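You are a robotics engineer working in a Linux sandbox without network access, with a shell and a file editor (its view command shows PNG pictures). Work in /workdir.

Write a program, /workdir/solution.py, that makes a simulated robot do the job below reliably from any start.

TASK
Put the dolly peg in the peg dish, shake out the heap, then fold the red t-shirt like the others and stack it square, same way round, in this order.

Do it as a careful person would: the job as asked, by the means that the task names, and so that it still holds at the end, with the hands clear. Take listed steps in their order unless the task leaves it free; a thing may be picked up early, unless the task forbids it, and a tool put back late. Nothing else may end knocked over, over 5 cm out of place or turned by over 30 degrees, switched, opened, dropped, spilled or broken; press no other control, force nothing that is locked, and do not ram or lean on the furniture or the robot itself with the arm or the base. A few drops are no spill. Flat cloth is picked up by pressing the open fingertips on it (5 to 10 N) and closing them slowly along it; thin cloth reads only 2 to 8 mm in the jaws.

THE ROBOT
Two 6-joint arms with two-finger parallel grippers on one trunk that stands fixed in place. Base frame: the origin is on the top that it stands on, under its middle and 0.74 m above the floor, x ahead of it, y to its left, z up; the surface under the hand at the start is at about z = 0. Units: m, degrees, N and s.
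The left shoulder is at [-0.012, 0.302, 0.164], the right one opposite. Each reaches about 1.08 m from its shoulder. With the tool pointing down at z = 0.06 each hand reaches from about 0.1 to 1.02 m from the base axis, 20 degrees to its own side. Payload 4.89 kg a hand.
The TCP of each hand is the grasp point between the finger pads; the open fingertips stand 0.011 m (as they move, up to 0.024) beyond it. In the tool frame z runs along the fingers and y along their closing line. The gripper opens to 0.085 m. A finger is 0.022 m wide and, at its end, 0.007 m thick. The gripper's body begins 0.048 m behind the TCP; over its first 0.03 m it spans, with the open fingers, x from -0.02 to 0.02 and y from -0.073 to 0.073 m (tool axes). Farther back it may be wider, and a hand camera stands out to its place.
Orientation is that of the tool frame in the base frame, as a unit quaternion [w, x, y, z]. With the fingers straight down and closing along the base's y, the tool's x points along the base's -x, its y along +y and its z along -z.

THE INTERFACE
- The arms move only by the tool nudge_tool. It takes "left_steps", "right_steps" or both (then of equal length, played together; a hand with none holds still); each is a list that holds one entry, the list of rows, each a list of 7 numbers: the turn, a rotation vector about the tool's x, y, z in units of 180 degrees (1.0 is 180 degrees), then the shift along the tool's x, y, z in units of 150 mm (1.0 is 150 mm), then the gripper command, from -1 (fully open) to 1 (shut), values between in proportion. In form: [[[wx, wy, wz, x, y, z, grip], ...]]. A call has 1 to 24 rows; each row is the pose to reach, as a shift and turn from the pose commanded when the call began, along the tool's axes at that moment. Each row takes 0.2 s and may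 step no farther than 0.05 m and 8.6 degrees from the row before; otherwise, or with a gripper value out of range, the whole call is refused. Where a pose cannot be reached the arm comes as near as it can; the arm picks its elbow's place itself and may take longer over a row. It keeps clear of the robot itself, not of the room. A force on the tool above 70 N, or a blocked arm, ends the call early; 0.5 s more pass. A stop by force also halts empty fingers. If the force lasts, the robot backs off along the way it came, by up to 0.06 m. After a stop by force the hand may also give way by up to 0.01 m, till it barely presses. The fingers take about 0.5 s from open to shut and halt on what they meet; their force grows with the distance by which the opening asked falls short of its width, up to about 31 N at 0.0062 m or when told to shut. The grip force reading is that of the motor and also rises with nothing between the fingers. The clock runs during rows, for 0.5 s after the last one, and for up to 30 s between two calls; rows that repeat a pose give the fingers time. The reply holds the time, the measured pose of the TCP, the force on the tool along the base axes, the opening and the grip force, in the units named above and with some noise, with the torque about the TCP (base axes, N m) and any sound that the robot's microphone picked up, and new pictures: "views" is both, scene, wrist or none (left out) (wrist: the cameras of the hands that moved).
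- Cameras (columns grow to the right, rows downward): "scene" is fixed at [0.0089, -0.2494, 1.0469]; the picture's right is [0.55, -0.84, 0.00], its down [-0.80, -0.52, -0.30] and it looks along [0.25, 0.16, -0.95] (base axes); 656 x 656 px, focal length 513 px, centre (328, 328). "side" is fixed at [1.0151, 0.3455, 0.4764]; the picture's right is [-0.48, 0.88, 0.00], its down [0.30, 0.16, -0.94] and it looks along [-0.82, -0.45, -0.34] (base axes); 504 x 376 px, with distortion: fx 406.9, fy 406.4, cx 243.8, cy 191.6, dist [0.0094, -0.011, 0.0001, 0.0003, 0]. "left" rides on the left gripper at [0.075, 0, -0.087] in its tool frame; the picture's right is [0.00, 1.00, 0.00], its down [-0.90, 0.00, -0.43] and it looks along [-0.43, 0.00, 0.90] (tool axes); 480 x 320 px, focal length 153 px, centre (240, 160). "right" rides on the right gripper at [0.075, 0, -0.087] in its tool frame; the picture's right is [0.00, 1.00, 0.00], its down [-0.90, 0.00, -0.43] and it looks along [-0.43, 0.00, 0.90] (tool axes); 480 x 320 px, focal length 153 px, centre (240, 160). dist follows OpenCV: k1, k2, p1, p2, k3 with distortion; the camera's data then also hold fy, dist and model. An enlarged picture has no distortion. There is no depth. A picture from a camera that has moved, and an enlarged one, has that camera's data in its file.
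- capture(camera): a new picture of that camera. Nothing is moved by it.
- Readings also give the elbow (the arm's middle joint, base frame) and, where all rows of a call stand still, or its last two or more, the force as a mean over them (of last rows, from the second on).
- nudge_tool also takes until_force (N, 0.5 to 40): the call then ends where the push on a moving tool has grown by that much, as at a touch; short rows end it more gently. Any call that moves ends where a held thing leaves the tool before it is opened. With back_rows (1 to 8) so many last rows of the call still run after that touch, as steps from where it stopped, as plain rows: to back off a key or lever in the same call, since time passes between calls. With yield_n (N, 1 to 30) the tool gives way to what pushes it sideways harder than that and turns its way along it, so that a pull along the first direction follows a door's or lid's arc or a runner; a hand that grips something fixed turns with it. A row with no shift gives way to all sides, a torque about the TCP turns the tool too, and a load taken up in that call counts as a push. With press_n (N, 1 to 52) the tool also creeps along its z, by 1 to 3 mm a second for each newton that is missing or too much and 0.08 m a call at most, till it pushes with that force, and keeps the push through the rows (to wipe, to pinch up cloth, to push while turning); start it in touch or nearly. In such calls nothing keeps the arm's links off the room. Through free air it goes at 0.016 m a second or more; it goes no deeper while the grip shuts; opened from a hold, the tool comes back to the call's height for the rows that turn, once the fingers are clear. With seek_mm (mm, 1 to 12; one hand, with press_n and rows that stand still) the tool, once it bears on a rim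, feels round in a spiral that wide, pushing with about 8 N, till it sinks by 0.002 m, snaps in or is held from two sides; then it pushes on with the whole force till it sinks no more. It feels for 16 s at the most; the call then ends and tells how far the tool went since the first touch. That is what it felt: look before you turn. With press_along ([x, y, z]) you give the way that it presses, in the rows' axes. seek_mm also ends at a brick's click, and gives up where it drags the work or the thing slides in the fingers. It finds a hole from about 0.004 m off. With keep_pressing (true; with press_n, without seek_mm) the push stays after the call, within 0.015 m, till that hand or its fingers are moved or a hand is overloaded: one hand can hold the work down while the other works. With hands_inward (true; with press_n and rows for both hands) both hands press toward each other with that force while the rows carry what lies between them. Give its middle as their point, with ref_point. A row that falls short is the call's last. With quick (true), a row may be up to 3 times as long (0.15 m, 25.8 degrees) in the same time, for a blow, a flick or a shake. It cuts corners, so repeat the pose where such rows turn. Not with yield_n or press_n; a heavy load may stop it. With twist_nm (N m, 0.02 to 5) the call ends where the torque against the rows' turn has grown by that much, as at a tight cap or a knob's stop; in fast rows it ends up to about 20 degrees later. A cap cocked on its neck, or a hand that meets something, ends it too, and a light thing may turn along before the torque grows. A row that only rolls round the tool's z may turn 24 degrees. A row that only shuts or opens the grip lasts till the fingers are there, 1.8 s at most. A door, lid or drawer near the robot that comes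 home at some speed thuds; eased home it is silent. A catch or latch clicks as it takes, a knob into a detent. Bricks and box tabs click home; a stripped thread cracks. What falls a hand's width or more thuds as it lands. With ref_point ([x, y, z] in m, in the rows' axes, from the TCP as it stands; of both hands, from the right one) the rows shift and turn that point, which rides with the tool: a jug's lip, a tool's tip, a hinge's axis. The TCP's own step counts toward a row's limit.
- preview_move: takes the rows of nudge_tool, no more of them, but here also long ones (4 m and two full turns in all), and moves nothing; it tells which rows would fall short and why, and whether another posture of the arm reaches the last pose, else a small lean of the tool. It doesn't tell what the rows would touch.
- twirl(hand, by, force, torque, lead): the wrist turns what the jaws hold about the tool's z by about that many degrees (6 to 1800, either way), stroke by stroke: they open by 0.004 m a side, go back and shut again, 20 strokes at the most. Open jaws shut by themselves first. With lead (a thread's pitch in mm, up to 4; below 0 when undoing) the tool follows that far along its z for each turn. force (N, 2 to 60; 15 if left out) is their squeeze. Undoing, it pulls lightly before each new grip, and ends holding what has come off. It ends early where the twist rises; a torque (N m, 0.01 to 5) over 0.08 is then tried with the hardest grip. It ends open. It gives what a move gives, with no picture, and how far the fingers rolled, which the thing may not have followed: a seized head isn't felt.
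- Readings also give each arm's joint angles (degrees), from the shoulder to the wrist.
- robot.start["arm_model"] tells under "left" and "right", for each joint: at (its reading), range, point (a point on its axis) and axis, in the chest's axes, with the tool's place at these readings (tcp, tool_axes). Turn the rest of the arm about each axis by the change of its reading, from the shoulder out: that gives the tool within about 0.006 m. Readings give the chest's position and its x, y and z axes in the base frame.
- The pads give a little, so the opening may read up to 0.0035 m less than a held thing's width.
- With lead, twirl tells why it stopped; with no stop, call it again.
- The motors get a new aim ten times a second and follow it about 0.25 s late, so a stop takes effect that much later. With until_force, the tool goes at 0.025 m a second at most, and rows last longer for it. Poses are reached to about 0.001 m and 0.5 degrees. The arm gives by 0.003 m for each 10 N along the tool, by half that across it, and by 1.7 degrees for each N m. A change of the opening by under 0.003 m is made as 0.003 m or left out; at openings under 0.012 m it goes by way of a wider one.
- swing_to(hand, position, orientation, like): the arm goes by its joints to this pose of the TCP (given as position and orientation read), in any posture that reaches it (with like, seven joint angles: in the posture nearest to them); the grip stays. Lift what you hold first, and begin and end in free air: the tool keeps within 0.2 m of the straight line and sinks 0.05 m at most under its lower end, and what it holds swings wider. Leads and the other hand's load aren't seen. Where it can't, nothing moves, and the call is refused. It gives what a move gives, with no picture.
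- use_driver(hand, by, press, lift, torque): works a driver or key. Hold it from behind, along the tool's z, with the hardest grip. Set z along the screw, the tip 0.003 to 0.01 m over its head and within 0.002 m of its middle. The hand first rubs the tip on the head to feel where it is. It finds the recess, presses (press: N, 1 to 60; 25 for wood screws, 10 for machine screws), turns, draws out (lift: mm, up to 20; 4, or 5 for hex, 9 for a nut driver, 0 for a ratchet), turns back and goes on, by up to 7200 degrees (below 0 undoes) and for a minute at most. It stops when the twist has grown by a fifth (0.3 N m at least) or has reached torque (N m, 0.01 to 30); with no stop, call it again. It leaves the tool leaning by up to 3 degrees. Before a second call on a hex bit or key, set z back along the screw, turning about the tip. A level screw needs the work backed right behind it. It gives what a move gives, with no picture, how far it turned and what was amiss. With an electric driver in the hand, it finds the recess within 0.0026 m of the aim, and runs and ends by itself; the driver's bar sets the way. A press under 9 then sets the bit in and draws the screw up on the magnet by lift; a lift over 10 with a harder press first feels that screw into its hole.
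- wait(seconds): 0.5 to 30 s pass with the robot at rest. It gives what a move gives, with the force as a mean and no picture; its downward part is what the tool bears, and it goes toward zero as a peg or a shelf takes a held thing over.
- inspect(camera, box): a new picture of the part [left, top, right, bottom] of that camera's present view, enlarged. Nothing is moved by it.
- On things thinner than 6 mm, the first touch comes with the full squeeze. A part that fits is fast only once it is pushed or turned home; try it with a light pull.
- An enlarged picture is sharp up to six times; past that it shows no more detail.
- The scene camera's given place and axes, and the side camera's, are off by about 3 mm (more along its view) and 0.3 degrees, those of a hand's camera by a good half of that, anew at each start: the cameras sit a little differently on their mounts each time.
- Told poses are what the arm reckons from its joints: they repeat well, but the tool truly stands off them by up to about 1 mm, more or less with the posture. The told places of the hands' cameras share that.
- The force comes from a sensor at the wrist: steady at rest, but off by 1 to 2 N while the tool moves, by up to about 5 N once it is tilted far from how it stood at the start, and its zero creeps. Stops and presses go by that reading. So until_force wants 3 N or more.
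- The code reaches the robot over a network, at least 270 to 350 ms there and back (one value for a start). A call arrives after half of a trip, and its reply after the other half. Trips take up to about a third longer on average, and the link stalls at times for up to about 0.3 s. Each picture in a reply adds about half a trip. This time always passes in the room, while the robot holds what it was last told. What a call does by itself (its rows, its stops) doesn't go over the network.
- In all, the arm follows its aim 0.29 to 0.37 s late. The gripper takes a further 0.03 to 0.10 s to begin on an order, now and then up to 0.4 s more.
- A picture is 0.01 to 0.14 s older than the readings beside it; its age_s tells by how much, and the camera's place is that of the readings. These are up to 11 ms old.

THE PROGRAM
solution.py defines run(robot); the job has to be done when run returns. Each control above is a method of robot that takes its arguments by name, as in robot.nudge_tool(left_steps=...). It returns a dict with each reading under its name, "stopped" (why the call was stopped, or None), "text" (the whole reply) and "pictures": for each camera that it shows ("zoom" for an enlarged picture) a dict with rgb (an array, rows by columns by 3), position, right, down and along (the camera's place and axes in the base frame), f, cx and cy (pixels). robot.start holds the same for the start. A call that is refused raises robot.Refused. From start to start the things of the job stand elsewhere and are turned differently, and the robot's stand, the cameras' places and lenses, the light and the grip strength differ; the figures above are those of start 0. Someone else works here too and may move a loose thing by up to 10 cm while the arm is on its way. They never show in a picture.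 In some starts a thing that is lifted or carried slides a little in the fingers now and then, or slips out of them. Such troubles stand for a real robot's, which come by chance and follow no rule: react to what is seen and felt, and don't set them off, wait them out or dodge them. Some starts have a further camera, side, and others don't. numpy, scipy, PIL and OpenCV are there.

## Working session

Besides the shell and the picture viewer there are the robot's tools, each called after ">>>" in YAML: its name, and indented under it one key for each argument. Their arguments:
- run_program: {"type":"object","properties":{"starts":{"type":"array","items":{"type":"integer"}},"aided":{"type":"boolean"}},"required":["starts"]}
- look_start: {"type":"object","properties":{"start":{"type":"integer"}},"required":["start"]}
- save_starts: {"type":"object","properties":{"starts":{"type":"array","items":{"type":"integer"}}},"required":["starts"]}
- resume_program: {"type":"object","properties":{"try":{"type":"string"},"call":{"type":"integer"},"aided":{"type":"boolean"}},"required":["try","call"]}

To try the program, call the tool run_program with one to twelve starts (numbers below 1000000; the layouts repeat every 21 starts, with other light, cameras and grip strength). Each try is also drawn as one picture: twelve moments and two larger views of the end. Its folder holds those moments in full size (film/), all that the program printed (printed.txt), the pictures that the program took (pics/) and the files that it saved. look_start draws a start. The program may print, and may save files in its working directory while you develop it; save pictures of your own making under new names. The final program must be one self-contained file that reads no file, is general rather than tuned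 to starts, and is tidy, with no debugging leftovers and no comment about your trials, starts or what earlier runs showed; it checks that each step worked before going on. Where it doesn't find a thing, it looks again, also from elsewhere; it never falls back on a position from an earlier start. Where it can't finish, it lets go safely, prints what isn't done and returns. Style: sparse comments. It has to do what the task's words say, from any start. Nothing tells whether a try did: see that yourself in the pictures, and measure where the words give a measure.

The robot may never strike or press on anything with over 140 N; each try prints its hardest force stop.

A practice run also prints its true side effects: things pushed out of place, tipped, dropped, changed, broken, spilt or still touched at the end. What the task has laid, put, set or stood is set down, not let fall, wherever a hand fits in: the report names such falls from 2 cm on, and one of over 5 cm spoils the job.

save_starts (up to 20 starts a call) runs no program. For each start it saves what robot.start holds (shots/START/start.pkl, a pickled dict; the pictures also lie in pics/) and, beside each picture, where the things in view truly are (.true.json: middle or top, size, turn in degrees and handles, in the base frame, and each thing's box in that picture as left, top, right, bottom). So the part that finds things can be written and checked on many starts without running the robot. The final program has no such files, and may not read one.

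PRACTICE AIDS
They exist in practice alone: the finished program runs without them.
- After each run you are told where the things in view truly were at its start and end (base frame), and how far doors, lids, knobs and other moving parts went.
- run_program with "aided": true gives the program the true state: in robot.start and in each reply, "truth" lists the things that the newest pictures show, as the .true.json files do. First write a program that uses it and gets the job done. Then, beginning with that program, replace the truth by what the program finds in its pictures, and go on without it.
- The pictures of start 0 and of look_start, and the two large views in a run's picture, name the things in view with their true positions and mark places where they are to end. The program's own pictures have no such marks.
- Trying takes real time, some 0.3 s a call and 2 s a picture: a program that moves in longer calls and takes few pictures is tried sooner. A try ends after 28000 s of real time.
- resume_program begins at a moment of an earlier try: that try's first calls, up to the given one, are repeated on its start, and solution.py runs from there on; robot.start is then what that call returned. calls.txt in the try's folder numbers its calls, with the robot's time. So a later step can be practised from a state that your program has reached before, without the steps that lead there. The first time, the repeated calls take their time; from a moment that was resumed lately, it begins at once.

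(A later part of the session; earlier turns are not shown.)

```bash
cd /workdir; sed -n 1400,1757p solution.py
```

```text
        self.hands.carry(stops, rest=1)
        self.hands.release(dict.fromkeys(HANDS, site.axes[0]))
        self.face = face

    def shares(self, grips):
        """Both ways to share two grips between the hands: cost, grips (left, right), their points, and +1 if as given."""
        for kept in (1, -1):
            pair = np.array([point for point, _ in grips[::kept]])
            yield self.sites.pair_cost(*pair), grips[::kept], pair, kept

    def lay_anyhow(self, grips, kind, depth, width, face=0):
        """Lays the shirt where that is easiest; by the hem with its face known, rather so that it needs no more turning."""
        plans = []
        for (cost, share, pair, kept), order in itertools.product(self.shares(grips), (1, -1)):
            hopeful, after = kind == "shoulder" and order == self.handed, -face * kept * order
            more, site = self.site(kind, order, pair, order if kind == "shoulder" else None, hopeful)
            more += 50 if face * kept == self.handed else 20 * (after > 0)
            plans.append((cost + more - 15 * hopeful, share, site, order, after))
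        self.lay(*min(plans, key=first)[1:], depth, width, shake=kind == "ends")

    @staticmethod
    def tip(outline, way):
        point = outline.farthest(way)
        out = outline.outward(point)
        return point - 0.016 * out, across(out)

    @staticmethod
    def grip(outline, lie, name, side, misses=0, beyond=0.0):
        """Where to pinch the edge by a corner of the hem, or at or beyond a shoulder, and the way out there."""
        if name == "hem":
            corner = mark(name, side)
            out, aside = (unit(lie.world(corner) - lie.world(corner - step)) for step in ((-0.01, 0), (0, 0.01 * side)))
            return outline.farthest(out + aside, lie.world(corner), 0.05) - (0.009 + 0.008 * misses) * out - 0.018 * aside, out
        point = outline.nearest(lie.world(mark(name, side) + beyond * unit(mark("tip", side) - mark(name, side))))
        out = outline.outward(point)
        return point - (0.007 + 0.008 * misses) * out, out

    def free(self, outline, lie, name, side):
        """Whether a point of the pattern shows at the outline with no far-off layer under or over it."""
        spot = mark(name, side)
        alone = lie.cover(spot) > 0.02 or abs(spot @ lie.normal - lie.offset) < 0.04
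        return alone and abs(outline.depth(lie.world(spot))) < 0.035

    def corner(self, outline):
        """A jutting point of the outline that is easy to reach, with some chance in the choice; on the pile, the middle."""
        ring = outline.ring[::4]
        if outline.depth(self.pile.origin) > 0.03:
            return self.pile.origin, self.pile.axes[1]
        if self.room.clear(ring).max() < 0.03:
            return outline.centre, self.pile.axes[1]
        sharp = norm(ring - (np.roll(ring, 4, 0) + np.roll(ring, -4, 0)) / 2)
        score = 3 * sharp + norm(ring - outline.centre) + self.rng.uniform(0, 0.06, len(ring))
        score -= 0.004 * np.minimum(*[self.sites.effort(h, ring) for h in HANDS])
        score -= 6 * (lack(self.room.clear(ring), 0.05) + lack(self.room.inside(ring), 0.015))
        convex = cv2.convexHull(ring.astype(np.float32), returnPoints=False)[:, 0]
        point = ring[convex[score[convex].argmax()]]
        out = outline.outward(point)
        return point - 0.016 * out, across(out)

    def stacking_stops(self, hold, handed, along=0.07, aside=0.0):
        """Poses that lay a folded shirt on the pile, fold first, when it is held so far from its middle."""
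        aim = Frame(self.pile.world((0, -LOPSIDED[0])), self.pile.angle - LOPSIDED[1])
        line, hang = Hold.uncrossed(aim.angle - 90 * handed), along + self.pile_size[0] / 2
        return [hold.at(aim.world((along - short, aside)), PILE_TOP + height, line)
                for short, height in ((hang + 0.012, hang + 0.06), (hang + 0.012, hang + 0.015), (hang - 0.012, hang - 0.035), (0.095, 0.1), (0, 0.02))]

    def handedness(self):
        """+1 if the left hand had better bring the wearer's left shoulder to the pile, else -1."""
        costs = {}
        for handed, flips in itertools.product((1, -1), itertools.product((0, 1), repeat=2)):
            spots = self.pile.world(abreast(0, 0.13, -handed))
            picks = {h: pose(spot, 0, self.hands.yaws(h, spot, self.pile.axes[1])[flip]) for h, spot, flip in zip(HANDS, spots, flips)}
            costs[handed, flips] = self.hands.cost(self.stacking_stops(Hold(picks, 10), handed)[::2])
        return min(costs, key=costs.get)[0]

    def turn_face_down(self, outline, lie, face, misses, beyonds):
        """Lays the shirt, whose upper face is known, a step nearer to lying ready to fold."""
        wanted, plans = self.handed, []
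        grips = [self.grip(outline, lie, "shoulder", side, misses, beyond) for side, beyond in zip((1, -1), beyonds)]
        direct = self.site("shoulder", wanted, None, wanted, True)[0]
        for cost, share, pair, kept in self.shares(grips):
            order = -face * kept
            more, site = self.site("shoulder", order, pair, wanted, True)
            plans.append((cost + more, share, site, order, -1))
            for other in (1, -1) if order != wanted else ():
                more, site = self.site("shoulder", other, pair, -other)
                plans.append((cost + more + direct + 25, share, site, other, -order * other))
        cost, *plan = min(plans, key=first)
        if cost < direct + 110:
            self.lay(*plan, 0.394, 0.256 + 0.85 * sum(beyonds))
        else:
            side = int(self.rng.choice((1, -1)))
            self.trail(*self.grip(outline, lie, "hem", side), [-face * side * wanted])

    def foldable(self, shirt):
        corners, body = shirt.world(abreast(0.4, 0.16, self.handed)), shirt.world(spaced(PATTERN, 0.03))
        cost = self.sites.pair_cost(*corners) + self.sites.winding(corners, self.pile.world(abreast(0, 0.16, -self.handed)))
        planned = self.site("shoulder", self.handed, None, self.handed, True)[0]
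        return cost < planned + 100 and self.room.inside(body).min() > -0.03 and self.room.clear(body).min() > -0.015

    def flank(self, outline):
        """The tip that lies farthest from the line between the two ends."""
        ring = outline.ring[::6]
        ends = ring[list(divmod(norm(ring[:, None] - ring).argmax(), len(ring)))]
        aside = across(unit(ends[1] - ends[0]))
        return self.tip(outline, aside * np.sign(max((ring - ends[0]) @ aside, key=abs)))

    def loosen(self, outline, way, steps):
        """One step on a shirt whose shape tells nothing yet; returns its kind, as steps lists those before it."""
        short = way is not None and np.ptp(outline.ring @ way) + 3 * (outline.area - 0.055) < 0.445 - 0.003 * len(steps)
        if short and steps[-3:] == ["end"] * 3 or steps[-1:] == ["spread"] and steps.count("spread") % 2 == 0:
            self.trail(*self.flank(outline), shakes=3)
            return "flank"
        if way is None:
            self.trail(*self.corner(outline), shakes=2)
            return "corner"
        if short:
            self.trail(*self.tip(outline, -way))
            return "end"
        self.lay_anyhow([self.tip(outline, way * end) for end in (1, -1)], "ends", 0.3, 0.52)
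        return "spread"

    def handy(self, outline, lie, name):
        """Whether both corners of the hem, or both shoulders, can be taken where they lie."""
        return (all(self.free(outline, lie, name, side) for side in (1, -1))
                and min(map(first, self.shares([self.grip(outline, lie, name, side) for side in (1, -1)]))) < 150)

    def shake_out(self):
        """Works the shirt until it lies open and face down; returns its frame, from the middle of the hem, and outline."""
        steps, lays, misses = [], 0, 0
        while self.arms.now["time_s"] < TOO_LATE:
            outline = self.see()
            misfit, lie = self.matcher.fit(outline)[0]
            flat_misfit, shirt, fault = self.matcher.flat(outline)
            way, face, beyonds = self.way, self.face, np.zeros(2)
            self.way, self.face = None, 0
            if flat_misfit < 0.18:
                # A neck that has flopped over shows the wrong face.
                if fault < 0.035 or not face:
                    face = 1 if self.faces_up(shirt) else -1
                reach = np.array([sleeve_reach(shirt, outline, side) for side in (1, -1)])
                if face < 0 and fault < 0.012 + 0.003 * lays and reach.min() > 0.22 - 0.009 * lays and self.foldable(shirt):
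                    return shirt, outline
                # Held beyond the shoulder, a sleeve curls less; held by the neck, one that is doubled over falls free.
                beyonds = np.where((reach < 0.178) & (lays % 2 == 0), -0.04, np.clip(reach - 0.165, 0.01, 0.035))
                misfit, lie = flat_misfit, Lie(*shirt.world(MIDDLE), shirt.angle)
            pair = [name for name in ("shoulder", "hem") if misfit < 0.18 and self.handy(outline, lie, name)]
            try:
                if not pair or misses > 1:
                    steps.append(self.loosen(outline, way, steps))
                elif "hem" in pair and (lays % 6 == 5 or len(pair) == 1):
                    lays += 1
                    self.lay_anyhow([self.grip(outline, lie, "hem", s, misses) for s in (1, -1)], "hem", 0.434, 0.285, face)
                elif face:
                    lays += 1
                    self.turn_face_down(outline, lie, face, misses, beyonds)
                else:
                    self.lay_anyhow([self.grip(outline, lie, "shoulder", s, misses) for s in (1, -1)], "shoulder", 0.394, 0.256)
                steps, misses = [] if pair else steps, 0
            except Dropped:
                steps, misses = [*steps, "miss"], misses + 1
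                self.hands.let_go()
        raise GiveUp("the shirt would not lie open")

    # ------------------------------------------------------------ folding and stacking

    def tried(self, step, *arguments):
        """Does a step with the cloth, and lets go safely if it fails."""
        try:
            step(*arguments)
        except Dropped:
            self.hands.let_go()
            return False
        return True

    def fold_grip(self, shirt, outline, name, side, crease, misses):
        """Point, way out and path of a place on the edge that is turned in along a crease."""
        ahead, aside = shirt.axes * [[1], [side]]
        if name == "hem":
            corner = outline.farthest(aside - 0.6 * ahead, shirt.world(mark(name, side)), 0.08)
            point, out, slack, low = outline.nearest(corner + 0.02 * ahead + 0.005 * aside), aside, 0.004, 0.012
        else:
            point = outline.farthest(aside, shirt.world((0.325, side * 0.22)), 0.1)
            band = outline.ring[(norm(outline.ring - shirt.world((0.325, side * 0.2))) < 0.075) & ((point - outline.ring) @ aside < 0.02)]
            point = outline.nearest(band.mean(0) if len(band) else point)
            out, slack, low = outline.outward(point), 0.024, 0.024
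        along, far = shirt.local(point) * (1, side)
        deeper = min(0.004 * misses + 0.01 * (self.room.clear(point + 0.02 * out) < 0.005), 0.014)
        start, end = point - (0.007 + deeper) * out, shirt.world((along, side * (2 * crease + slack + deeper - far)))
        share = np.arange(1, 7) / 6
        heights = low * share + 0.3 * norm(end - start) * np.sin(np.pi * share)
        return start, out, np.c_[start + np.outer((1 - np.cos(np.pi * share)) / 2, end - start), heights]

    def fold_side(self, shirt, outline, side):
        """Turns one side in: with both hands where they can, and then what still stands out."""
        crease, misses = self.pile_size[1] / 2 - side * LOPSIDED[0] / 2, 0
        for _ in range(5):
            over = (side * extents(shirt, outline, (0.035, 0.25, 0.28, 0.31, 0.35))).max(0) - crease
            names = [name for name, worst in (("sleeve", over[1:].max()), ("hem", over[0])) if worst > 0.018]
            if not names:
                break
            grips = [self.fold_grip(shirt, outline, name, side, crease, misses) for name in names]
            cost = self.hands.share_out(grips)[0]
            led = self.tried(self.hands.lead, grips[:1] if cost > 80 or misses else grips, -side * shirt.axes[1])
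            outline, misses = self.see(), 0 if led else misses + 1
        return outline

    def strip(self, shirt, outline):
        """The frame of the shirt with its sides turned in, and its fault (1 at the limit)."""
        stations = np.arange(0.03, 0.39, 0.025)
        sides = extents(shirt, outline, stations)
        slope, aside = stats.siegelslopes(sides.mean(0), stations)
        frame = Frame(shirt.world((0, aside)), shirt.angle + np.degrees(slope))
        hem = np.median(extents(frame, outline, np.linspace(-0.07, 0.07, 8), 1)[1])
        length, widths = frame.local(outline.ring)[:, 0].max() - hem, np.ptp(sides, axis=0)
        fault = max(abs(length - CUT["collar"][0]) / 0.02, np.abs(widths + 0.008 - self.pile_size[1]).max() / 0.035)
        return Frame(frame.world((hem, 0)), frame.angle), fault

    def halve(self, strip, outline, depth):
        """Brings the shoulders of the strip over onto its hem."""
        ahead, aside = strip.axes
        options = []
        for order in (1, -1):
            corners = {h: outline.farthest(ahead + 1.2 * SIDE[h] * order * aside) for h in HANDS}
            for yaws in itertools.product(*[self.hands.yaws(h, corners[h], ahead) for h in HANDS]):
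                hold = Hold({h: pose(corners[h] - 0.016 * SIDE[h] * order * aside - depth * ahead, 0, yaw, 0.045,
                                     -3 * ahead - 8 * SIDE[h] * order * aside) for h, yaw in zip(HANDS, yaws)}, 8)
                options.append([hold.picks, hold.at(strip.world((0.04, 0)), 0.035, hold.line, 20 * ahead)])
        hold = Hold(self.hands.cheapest(options)[0], 8)
        along, off = strip.local(hold.middle)
        skew, end = wrap(hold.line - strip.angle - 90, 180), 0.422 - along
        self.hands.pinch(hold.picks, 0.016)
        hold.width += 0.01
        stops = [hold.at(strip.world((s, off)), z, hold.line - 2 * share * skew, 20 * share * ahead) for s, z, share in (
            (along - 0.02, 0.06, 0.15), (along - 0.09, 0.14, 0.45), (0.21, 0.185, 0.7), (end + 0.1, 0.13, 0.9), (end, 0.038, 1))]
        self.hands.carry(stops, 0.03, rest=1)
        self.centre, self.radius = strip.world((0.11, 0)), 0.18
        self.hands.release(dict.fromkeys(HANDS, -ahead), 0.015, 0.034, 0.05)

    def fold(self, shirt, outline, ease):
        """Folds the open shirt in three and then in half; returns the package and its lower layer's outline, or None."""
        self.centre, self.radius = shirt.world(MIDDLE), 0.28
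        outline = self.fold_side(shirt, outline, 1)
        shirt = self.matcher.settle(shirt, outline, 1)[0]
        outline = self.fold_side(shirt, outline, -1)
        for depth in (0.01, 0.015, 0.02):
            strip, fault = self.strip(shirt, outline)
            if fault > ease:
                return None
            self.tried(self.halve, strip, outline, depth)
            under, outline = outline, self.see(0.018)
            if np.ptp(outline.ring @ strip.axes[0]) < 0.38:
                return Package(self.view, outline, strip.angle + 180, 0.025), under
        return None

    def table_fault(self, folded):
        """How far a package on the table is from being fit to stack (1 at the limit); it settles a little as it is carried."""
        faults = [*np.abs(folded.size + 0.005 - self.pile_size) / 0.021, folded.jut / 0.013, (0.92 - folded.fill) / 0.08, folded.creases / 0.052]
        return max(faults)

    def pile_fault(self, folded):
        """How far a package is from lying neat and square on the pile (1 at the limit)."""
        local = self.pile.local(folded.outline.ring)
        edges = np.abs([local.max(0), local.min(0)] - np.outer((1, -1), self.pile_size / 2))
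        below = [o.ring for o in self.view.outlines(self.view.like(self.pile_colour), PILE_TOP) if o.area > 0.001]
        showing = [folded.frame.beyond(ring, folded.size) for ring in below]
        faults = [*np.abs(folded.size - self.pile_size) / 0.021, edges.max() / 0.019, folded.jut / 0.012, (0.92 - folded.fill) / 0.07,
                  folded.creases / 0.03, (0.09 - folded.collar) / 0.042, abs(folded.collar_aside) / 0.022,
                  max([out.max() for out in showing if out.min() < 0.02], default=0) / 0.022]
        return max(faults)

    @staticmethod
    def package_grips(folded, under, deeper):
        """Places at both sides near the collar where the jaws get the lower layer too, and how much farther in that is."""
        along, hem = folded.size[0] / 2 - 0.05, extents(folded.frame, under, (-0.06, 0.06), 1)[0].min()
        along -= np.clip(along + 0.023 - hem, deeper, 0.012)
        upper, lower = (extents(folded.frame, outline, [along])[:, 0] for outline in (folded.outline, under))
        extra = np.clip((upper - lower) * (1, -1) - 0.004, deeper, 0.012)
        return np.c_[[along] * 2, upper - (0.018 + extra) * (1, -1)], extra

    def lift_over(self, folded, under, deeper, least):
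        """Takes the folded shirt by both sides and lays it on the pile."""
        (ahead, aside), options = folded.frame.axes, []
        places, extra = self.package_grips(folded, under, deeper)
        for handed in (1, -1):
            spots = folded.frame.world(places)[::-handed]
            for yaws in itertools.product(*[self.hands.yaws(h, spot, aside) for h, spot in zip(HANDS, spots)]):
                hold = Hold({h: pose(spot, 0, yaw, 0.055 + more, 10 * SIDE[h] * handed * aside)
                             for h, spot, yaw, more in zip(HANDS, spots, yaws, extra[::-handed])}, 10)
                hold.width += 0.004 - extra.mean()
                options.append([hold.picks, *self.stacking_stops(hold, handed, *places.mean(0))])
        picks, *stops = self.hands.cheapest(options)
        hold = Hold(picks, 10)
        self.hands.pinch(picks, 0.02)
        # The jaws tell whether they hold all the layers only once they are off the table.
        self.arms.run({h: [changed(p, z=p[2] + 0.008)] for h, p in self.arms.sent.items()}, rest=2)
        self.hands.check(HANDS, least)
        top = stops[0]["left"][2]
        self.hands.carry([hold.at(hold.middle - 0.03 * ahead, 0.1, hold.line), hold.at(hold.middle - 0.12 * ahead, top, hold.line), stops[0]], rest=3)
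        self.centre, self.radius = self.pile.origin, 0.18
        self.hands.carry(stops[1:], 0.03, rest=1)
        outs = {h: unit(stops[-1][h][:2] - stops[-1][OTHER[h]][:2]) for h in HANDS}
        inward = max(-self.arms.sent[h][4:6] @ out for h, out in outs.items())
        self.hands.release(outs, np.clip(0.019 - 0.0004 * inward, 0.008, 0.016), 0.04)

    def stack(self, folded, under, ease):
        """Brings a neat package onto the pile; returns its fault there, which is endless if it didn't get there."""
        for deeper, least in ((0, 0.0049), (0.004, 0.0049), (0.008, 0.0006)):
            if self.table_fault(folded) > ease or self.room.clear(folded.frame.origin) < 0.05:
                break
            self.measure_pile(self.pile.origin)
            if self.tried(self.lift_over, folded, under, deeper, least):
                outline = self.see(PILE_TOP + 0.02)
                return self.pile_fault(Package(self.view, outline, self.pile.angle, PILE_TOP + 0.027))
            outline = self.see(0.018)
            folded = Package(self.view, outline, folded.frame.angle, 0.025)
        return np.inf

    def put_shirt_away(self):
        """Shakes out, folds and stacks the shirt; where it isn't neat, begins anew and asks a little less."""
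        self.plan_sites()
        for count in itertools.count():
            ease = 4 if self.arms.now["time_s"] > LATE else np.clip(0.93 + 0.07 * count, 1, 1.3)
            folded = self.fold(*self.shake_out(), ease)
            fault = self.stack(*folded, ease) if folded else np.inf
            if fault <= (4 if self.arms.now["time_s"] > LATE else ease):
                break
        self.room.note(pile=(self.pile, self.pile_size + 0.018, 2 * PILE_TOP))
        if fault > 1.3:
            raise GiveUp("it is on the pile, but not quite neat and square")

    def check_peg(self):
        dish = self.find_dish(self.room.things["dish"][0].origin)
        if wood_in(self.view, dish) < 0.1:
            self.put_peg_away()

    def attempt(self, name, step):
        """Does a part of the job; after a mishap that no step foresaw, lets go and begins that part again."""
        for left in (2, 1, 0):
            try:
                step()
                return True
            except Exception as reason:
                if self.hands:
                    self.hands.let_go()
                if isinstance(reason, GiveUp) or not left:
                    print(f"Not done: {name} ({reason})")
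                    return False


def run(robot):
    job = Job(robot)
    if job.attempt("the whole job", job.survey):
        put_away = job.attempt("putting the peg in the dish", job.put_peg_away)
        job.attempt("folding and stacking the red t-shirt", job.put_shirt_away)
        if put_away:
            job.attempt("keeping the peg in the dish", job.check_peg)
        job.hands.let_go()
```

View /workdir/v/a.jpg

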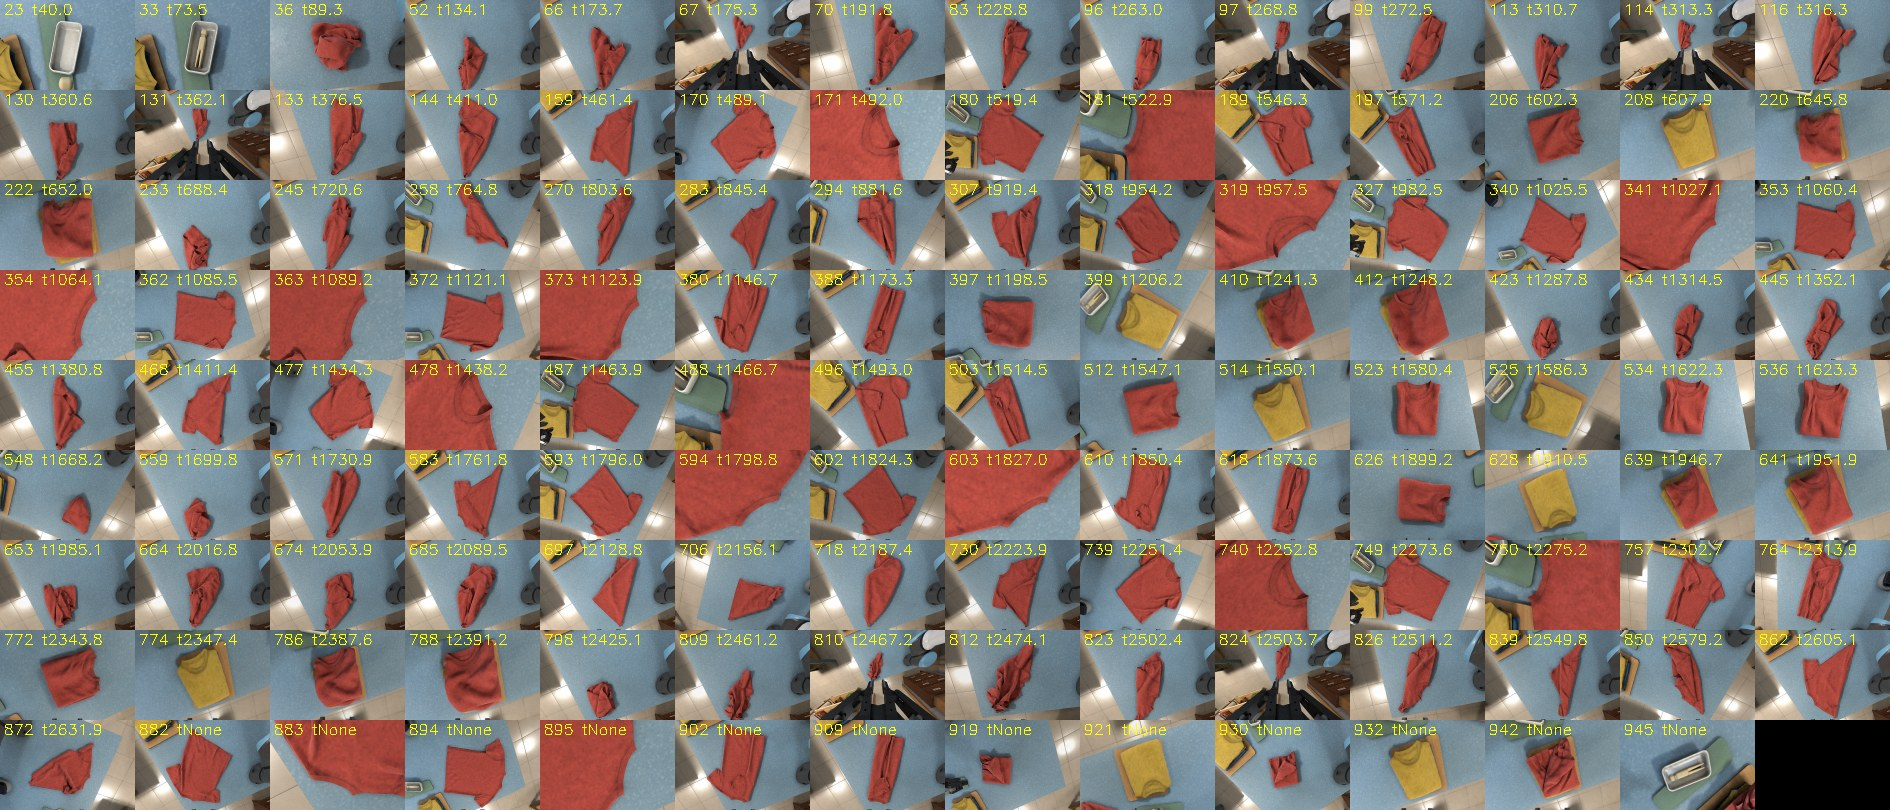

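View /workdir/runs/028_start4018/film.png

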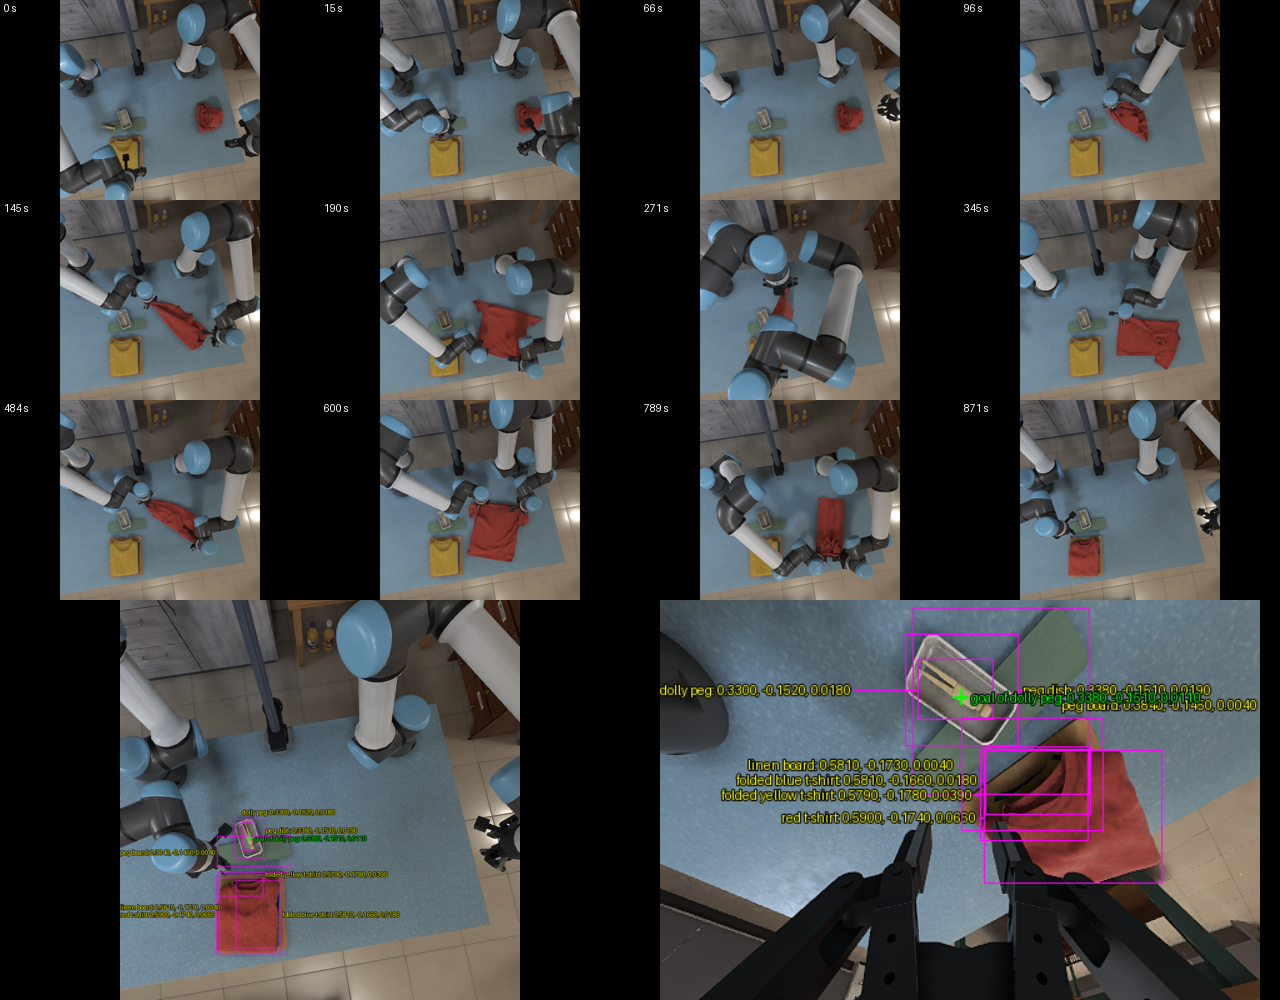

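```bash
cd /workdir; ls runs/028_start4018/film; awk '{d=$2-p; p=$2; printf "%s:%s:%s:%.1f  ", $1,$2,substr($4,1,3),d; if (NR%8==0) print ""}' runs/028_start4018/calls.txt; echo; ls runs/028_start4018/pics | tr '\n' ' '; python3 t41.py 028 4012,4029,4030,4011,4016,4018,4021,4028 all
```

```text
00_0s.png
01_15s.png
02_66s.png
03_96s.png
04_145s.png
05_190s.png
06_271s.png
07_345s.png
08_484s.png
09_600s.png
10_789s.png
11_871s.png
1:2.3:nud:2.3  2:2.7:ins:0.4  3:3.1:cap:0.4  4:5.8:nud:2.7  5:6.2:ins:0.4  6:6.6:cap:0.4  7:9.2:nud:2.6  8:9.6:ins:0.4  
9:10.2:cap:0.6  10:13.5:nud:3.3  11:13.9:ins:0.4  12:15.2:cap:1.3  13:19.0:nud:3.8  14:19.4:ins:0.4  15:23.1:nud:3.7  16:23.4:ins:0.3  
17:25.8:nud:2.4  18:28.7:nud:2.9  19:30.7:nud:2.0  20:32.8:nud:2.1  21:33.1:ins:0.3  22:36.2:nud:3.1  23:38.0:nud:1.8  24:42.5:nud:4.5  
25:44.5:nud:2.0  26:46.8:nud:2.3  27:49.4:nud:2.6  28:49.8:ins:0.4  29:66.1:nud:16.3  30:66.5:ins:0.4  31:68.8:nud:2.3  32:70.3:nud:1.5  
33:73.0:nud:2.7  34:81.4:nud:8.4  35:87.4:nud:6.0  36:90.4:nud:3.0  37:95.5:nud:5.1  38:99.1:nud:3.6  39:101.7:nud:2.6  40:102.0:ins:0.3  
41:102.5:ins:0.5  42:104.8:nud:2.3  43:105.1:ins:0.3  44:108.0:nud:2.9  45:109.6:nud:1.6  46:112.3:nud:2.7  47:120.6:nud:8.3  48:126.6:nud:6.0  
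49:128.2:nud:1.6  50:130.3:nud:2.1  51:135.4:nud:5.1  52:138.0:nud:2.6  53:140.6:nud:2.6  54:141.0:ins:0.4  55:144.5:nud:3.5  56:146.1:nud:1.6  
57:148.1:nud:2.0  58:156.8:nud:8.7  59:161.6:nud:4.8  60:163.8:nud:2.2  61:164.9:nud:1.1  62:167.6:nud:2.7  63:171.9:nud:4.3  64:174.5:nud:2.6  
65:177.2:nud:2.7  66:177.5:ins:0.3  67:180.5:nud:3.0  68:182.1:nud:1.6  69:190.5:nud:8.4  70:195.7:nud:5.2  71:200.8:nud:5.1  72:203.6:nud:2.8  
73:207.5:nud:3.9  74:207.9:ins:0.4  75:208.7:ins:0.8  76:213.0:nud:4.3  77:215.5:nud:2.5  78:228.5:nud:13.0  79:234.3:nud:5.8  80:236.1:nud:1.8  
81:241.2:nud:5.1  82:243.9:nud:2.7  83:248.9:nud:5.0  84:249.3:ins:0.4  85:255.7:nud:6.4  86:257.3:nud:1.6  87:265.4:nud:8.1  88:271.4:nud:6.0  
89:276.7:nud:5.3  90:279.4:nud:2.7  91:284.5:nud:5.1  92:284.8:ins:0.3  93:285.5:ins:0.7  94:289.8:nud:4.3  95:291.4:nud:1.6  96:304.8:nud:13.4  
97:306.2:nud:1.4  98:309.3:nud:3.1  99:311.9:nud:2.6  100:312.3:ins:0.4  101:315.3:nud:3.0  102:316.9:nud:1.6  103:320.9:nud:4.0  104:325.4:nud:4.5  
105:328.0:nud:2.6  106:332.3:nud:4.3  107:332.6:ins:0.3  108:335.2:nud:2.6  109:336.8:nud:1.6  110:345.2:nud:8.4  111:347.6:nud:2.4  112:350.2:nud:2.6  
113:352.9:nud:2.7  114:353.2:ins:0.3  115:357.0:nud:3.8  116:358.6:nud:1.6  117:367.0:nud:8.4  118:371.1:nud:4.1  119:373.7:nud:2.6  120:376.1:nud:2.4  
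121:376.4:ins:0.3  122:380.6:nud:4.2  123:382.3:nud:1.7  124:384.4:nud:2.1  125:388.1:nud:3.7  126:389.5:nud:1.4  127:393.5:nud:4.0  128:399.4:nud:5.9  
129:400.6:nud:1.2  130:400.9:ins:0.3  131:407.4:nud:6.5  132:409.1:nud:1.7  133:411.0:nud:1.9  134:414.7:nud:3.7  135:416.1:nud:1.4  136:419.4:nud:3.3  
137:425.3:nud:5.9  138:426.5:nud:1.2  139:426.8:ins:0.3  140:429.0:nud:2.2  141:429.3:ins:0.3  142:432.0:nud:2.7  143:433.6:nud:1.6  144:436.2:nud:2.6  
145:444.6:nud:8.4  146:450.0:nud:5.4  147:453.0:nud:3.0  148:458.2:nud:5.2  149:460.8:nud:2.6  150:463.4:nud:2.6  151:463.7:ins:0.3  152:464.2:ins:0.5  
153:466.3:nud:2.1  154:466.6:ins:0.3  155:470.6:nud:4.0  156:471.9:nud:1.3  157:473.5:nud:1.6  158:475.5:nud:2.0  159:483.5:nud:8.0  160:488.5:nud:5.0  
161:490.7:nud:2.2  162:491.9:nud:1.2  163:494.7:nud:2.8  164:498.8:nud:4.1  165:501.4:nud:2.6  166:504.1:nud:2.7  167:504.4:ins:0.3  168:508.4:nud:4.0  
169:510.0:nud:1.6  170:512.6:nud:2.6  171:521.0:nud:8.4  172:522.5:nud:1.5  173:528.7:nud:6.2  174:531.7:nud:3.0  175:536.9:nud:5.2  176:539.5:nud:2.6  
177:542.1:nud:2.6  178:542.4:ins:0.3  179:546.5:nud:4.1  180:548.2:nud:1.7  181:550.2:nud:2.0  182:554.4:nud:4.2  183:559.2:nud:4.8  184:561.1:nud:1.9  
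185:562.3:nud:1.2  186:565.0:nud:2.7  187:569.2:nud:4.2  188:572.1:nud:2.9  189:574.7:nud:2.6  190:575.0:ins:0.3  191:577.9:nud:2.9  192:579.5:nud:1.6  
193:587.7:nud:8.2  194:593.4:nud:5.7  195:594.7:nud:1.3  196:599.7:nud:5.0  197:602.3:nud:2.6  198:605.7:nud:3.4  199:606.1:ins:0.4  200:606.8:ins:0.7  
201:610.6:nud:3.8  202:612.2:nud:1.6  203:620.6:nud:8.4  204:625.6:nud:5.0  205:630.6:nud:5.0  206:633.2:nud:2.6  207:635.8:nud:2.6  208:636.2:ins:0.4  
209:636.9:ins:0.7  210:639.7:nud:2.8  211:641.3:nud:1.6  212:649.5:nud:8.2  213:651.0:nud:1.5  214:659.1:nud:8.1  215:661.7:nud:2.6  216:662.0:ins:0.3  
217:662.6:ins:0.6  218:665.3:nud:2.7  219:667.0:nud:1.7  220:671.0:nud:4.0  221:676.8:nud:5.8  222:678.9:nud:2.1  223:680.1:nud:1.2  224:685.0:nud:4.9  
225:687.7:nud:2.7  226:690.5:nud:2.8  227:690.9:ins:0.4  228:694.0:nud:3.1  229:695.6:nud:1.6  230:704.0:nud:8.4  231:709.8:nud:5.8  232:714.9:nud:5.1  
233:717.6:nud:2.7  234:721.6:nud:4.0  235:721.9:ins:0.3  236:722.6:ins:0.7  237:729.3:nud:6.7  238:730.8:nud:1.5  239:732.4:nud:1.6  240:736.2:nud:3.8  
241:739.6:nud:3.4  242:742.3:nud:2.7  243:747.3:nud:5.0  244:747.6:ins:0.3  245:752.4:nud:4.8  246:755.1:nud:2.7  247:763.3:nud:8.2  248:766.7:nud:3.4  
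249:769.3:nud:2.6  250:773.2:nud:3.9  251:773.5:ins:0.3  252:777.1:nud:3.6  253:778.8:nud:1.7  254:780.8:nud:2.0  255:789.2:nud:8.4  256:794.5:nud:5.3  
257:797.6:nud:3.1  258:802.2:nud:4.6  259:802.5:ins:0.3  260:805.1:nud:2.6  261:805.4:ins:0.3  262:810.1:nud:4.7  263:811.9:nud:1.8  264:814.4:nud:2.5  
265:818.0:nud:3.6  266:819.6:nud:1.6  267:821.0:nud:1.4  268:823.9:nud:2.9  269:827.7:nud:3.8  270:828.0:ins:0.3  271:831.0:nud:3.0  272:831.2:ins:0.2  
273:836.9:nud:5.7  274:838.7:nud:1.8  275:842.1:nud:3.4  276:845.9:nud:3.8  277:847.5:nud:1.6  278:853.5:nud:6.0  279:854.9:nud:1.4  280:858.8:nud:3.9  
281:862.3:nud:3.5  282:865.7:nud:3.4  283:866.0:ins:0.3  284:868.2:nud:2.2  285:868.5:ins:0.3  286:870.7:nud:2.2  
000_left.json 000_left.png 000_right.json 000_right.png 000_scene.json 000_scene.png 000_side.json 000_side.png 002_zoom.json 002_zoom.png 003_scene.json 003_scene.png 005_zoom.json 005_zoom.png 006_scene.json 006_scene.png 008_zoom.json 008_zoom.png 009_scene.json 009_scene.png 011_zoom.json 011_zoom.png 012_scene.json 012_scene.png 014_zoom.json 014_zoom.png 017_zoom.json 017_zoom.png 023_zoom.json 023_zoom.png 033_zoom.json 033_zoom.png 036_zoom.json 036_zoom.png 051_zoom.json 051_zoom.png 052_zoom.json 052_zoom.png 054_zoom.json 054_zoom.png 069_zoom.json 069_zoom.png 085_zoom.json 085_zoom.png 095_zoom.json 095_zoom.png 096_zoom.json 096_zoom.png 108_zoom.json 108_zoom.png 118_zoom.json 118_zoom.png 119_zoom.json 119_zoom.png 128_zoom.json 128_zoom.png 136_zoom.json 136_zoom.png 144_zoom.json 144_zoom.png 152_zoom.json 152_zoom.png 162_zoom.json 162_zoom.png 172_zoom.json 172_zoom.png 174_zoom.json 174_zoom.png 186_zoom.json 186_zoom.png 187_zoom.json 187_zoom.png 189_zoom.json 189_zoom.png 203_zoom.json 203_zoom.png 216_zoom.json 216_zoom.png 229_zoom.json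 229_zoom.png 239_zoom.json 239_zoom.png 240_zoom.json 240_zoom.png 249_zoom.json 249_zoom.png 250_zoom.json 250_zoom.png 257_zoom.json 257_zoom.png 258_zoom.json 258_zoom.png 269_zoom.json 269_zoom.png 278_zoom.json 278_zoom.png 279_zoom.json 279_zoom.png 288_zoom.json 288_zoom.png 295_zoom.json 295_zoom.png 304_zoom.json 304_zoom.png 306_zoom.json 306_zoom.png 315_zoom.json 315_zoom.png 318_zoom.json 318_zoom.png 329_zoom.json 329_zoom.png 331_zoom.json 331_zoom.png 4012 222      dsize [-29.   5.] edges [ 7. 19. -7.  3.] turn -18 jut 12 fill 0.84 creases 0.039 collar 0.057 aside 22
4012 412      dsize [ 1. 10.] edges [ -6. -17.  10.  26.] turn 2 jut 8 fill 0.84 creases 0.024 collar 0.069 aside -10
4012 641      dsize [-11. -14.] edges [ -3. -28.  -5.  13.] turn 2 jut 8 fill 0.86 creases 0.034 collar 0.074 aside -14
4012 788      dsize [ 2. 16.] edges [ 3. 14. -2. 13.] turn -14 jut 7 fill 0.82 creases 0.050 collar 0.078 aside 15
4012 942 LAST dsize [-30.   1.] edges [-15. -10. -15.   8.] turn -2 jut 12 fill 0.87 creases 0.086 collar 0.066 aside 22
4029 215      dsize [-6. 10.] edges [-6. 10. -1.  6.] turn -4 jut 4 fill 0.90 creases 0.029 collar 0.063 aside -5
4029 549      dsize [-23. -20.] edges [ -1.   9. -10.  -7.] turn -11 jut 6 fill 0.87 creases 0.030 collar 0.069 aside -6
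4029 700 LAST dsize [-2.  8.] edges [-9. -8.  5. 15.] turn -3 jut 3 fill 0.90 creases 0.015 collar 0.073 aside 8
4030 339      dsize [33. 72.] edges [-6. -1. 48. 63.] turn -7 jut 57 fill 0.67 creases 0.033 collar 0.069 aside 16
4030 654 LAST dsize [-16.  -1.] edges [-7. -9. -9.  7.] turn 0 jut 3 fill 0.92 creases 0.027 collar 0.060 aside -4
4011 323 LAST dsize [-8.  6.] edges [-3.  7. -2.  9.] turn 6 jut 8 fill 0.89 creases 0.017 collar 0.059 aside -6
4016 215      dsize [-7. 19.] edges [ 0. -5. -6. 23.] turn 1 jut 9 fill 0.88 creases 0.028 collar 0.071 aside -2
4016 362 LAST dsize [-7.  5.] edges [ -4. -11.  -3.  17.] turn -1 jut 4 fill 0.89 creases 0.022 collar 0.065 aside -2
4018 329 LAST dsize [-3.  1.] edges [-1. -2. -0. 13.] turn -5 jut 2 fill 0.88 creases 0.025 collar 0.073 aside 8
4021 191      dsize [-8. 18.] edges [-6. 13. -4. 11.] turn 4 jut 9 fill 0.83 creases 0.056 collar 0.024 aside 24
4021 341 LAST dsize [-3. 13.] edges [ 1. 17. -3.  9.] turn 8 jut 7 fill 0.89 creases 0.027 collar 0.080 aside 5
4028 165      dsize [15. 31.] edges [-1. 20. 20.  4.] turn -14 jut 24 fill 0.76 creases 0.042 collar 0.070 aside 34
4028 289 LAST dsize [-10.  11.] edges [-4.  9. -3.  9.] turn 3 jut 3 fill 0.91 creases 0.028 collar 0.083 aside 0
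```

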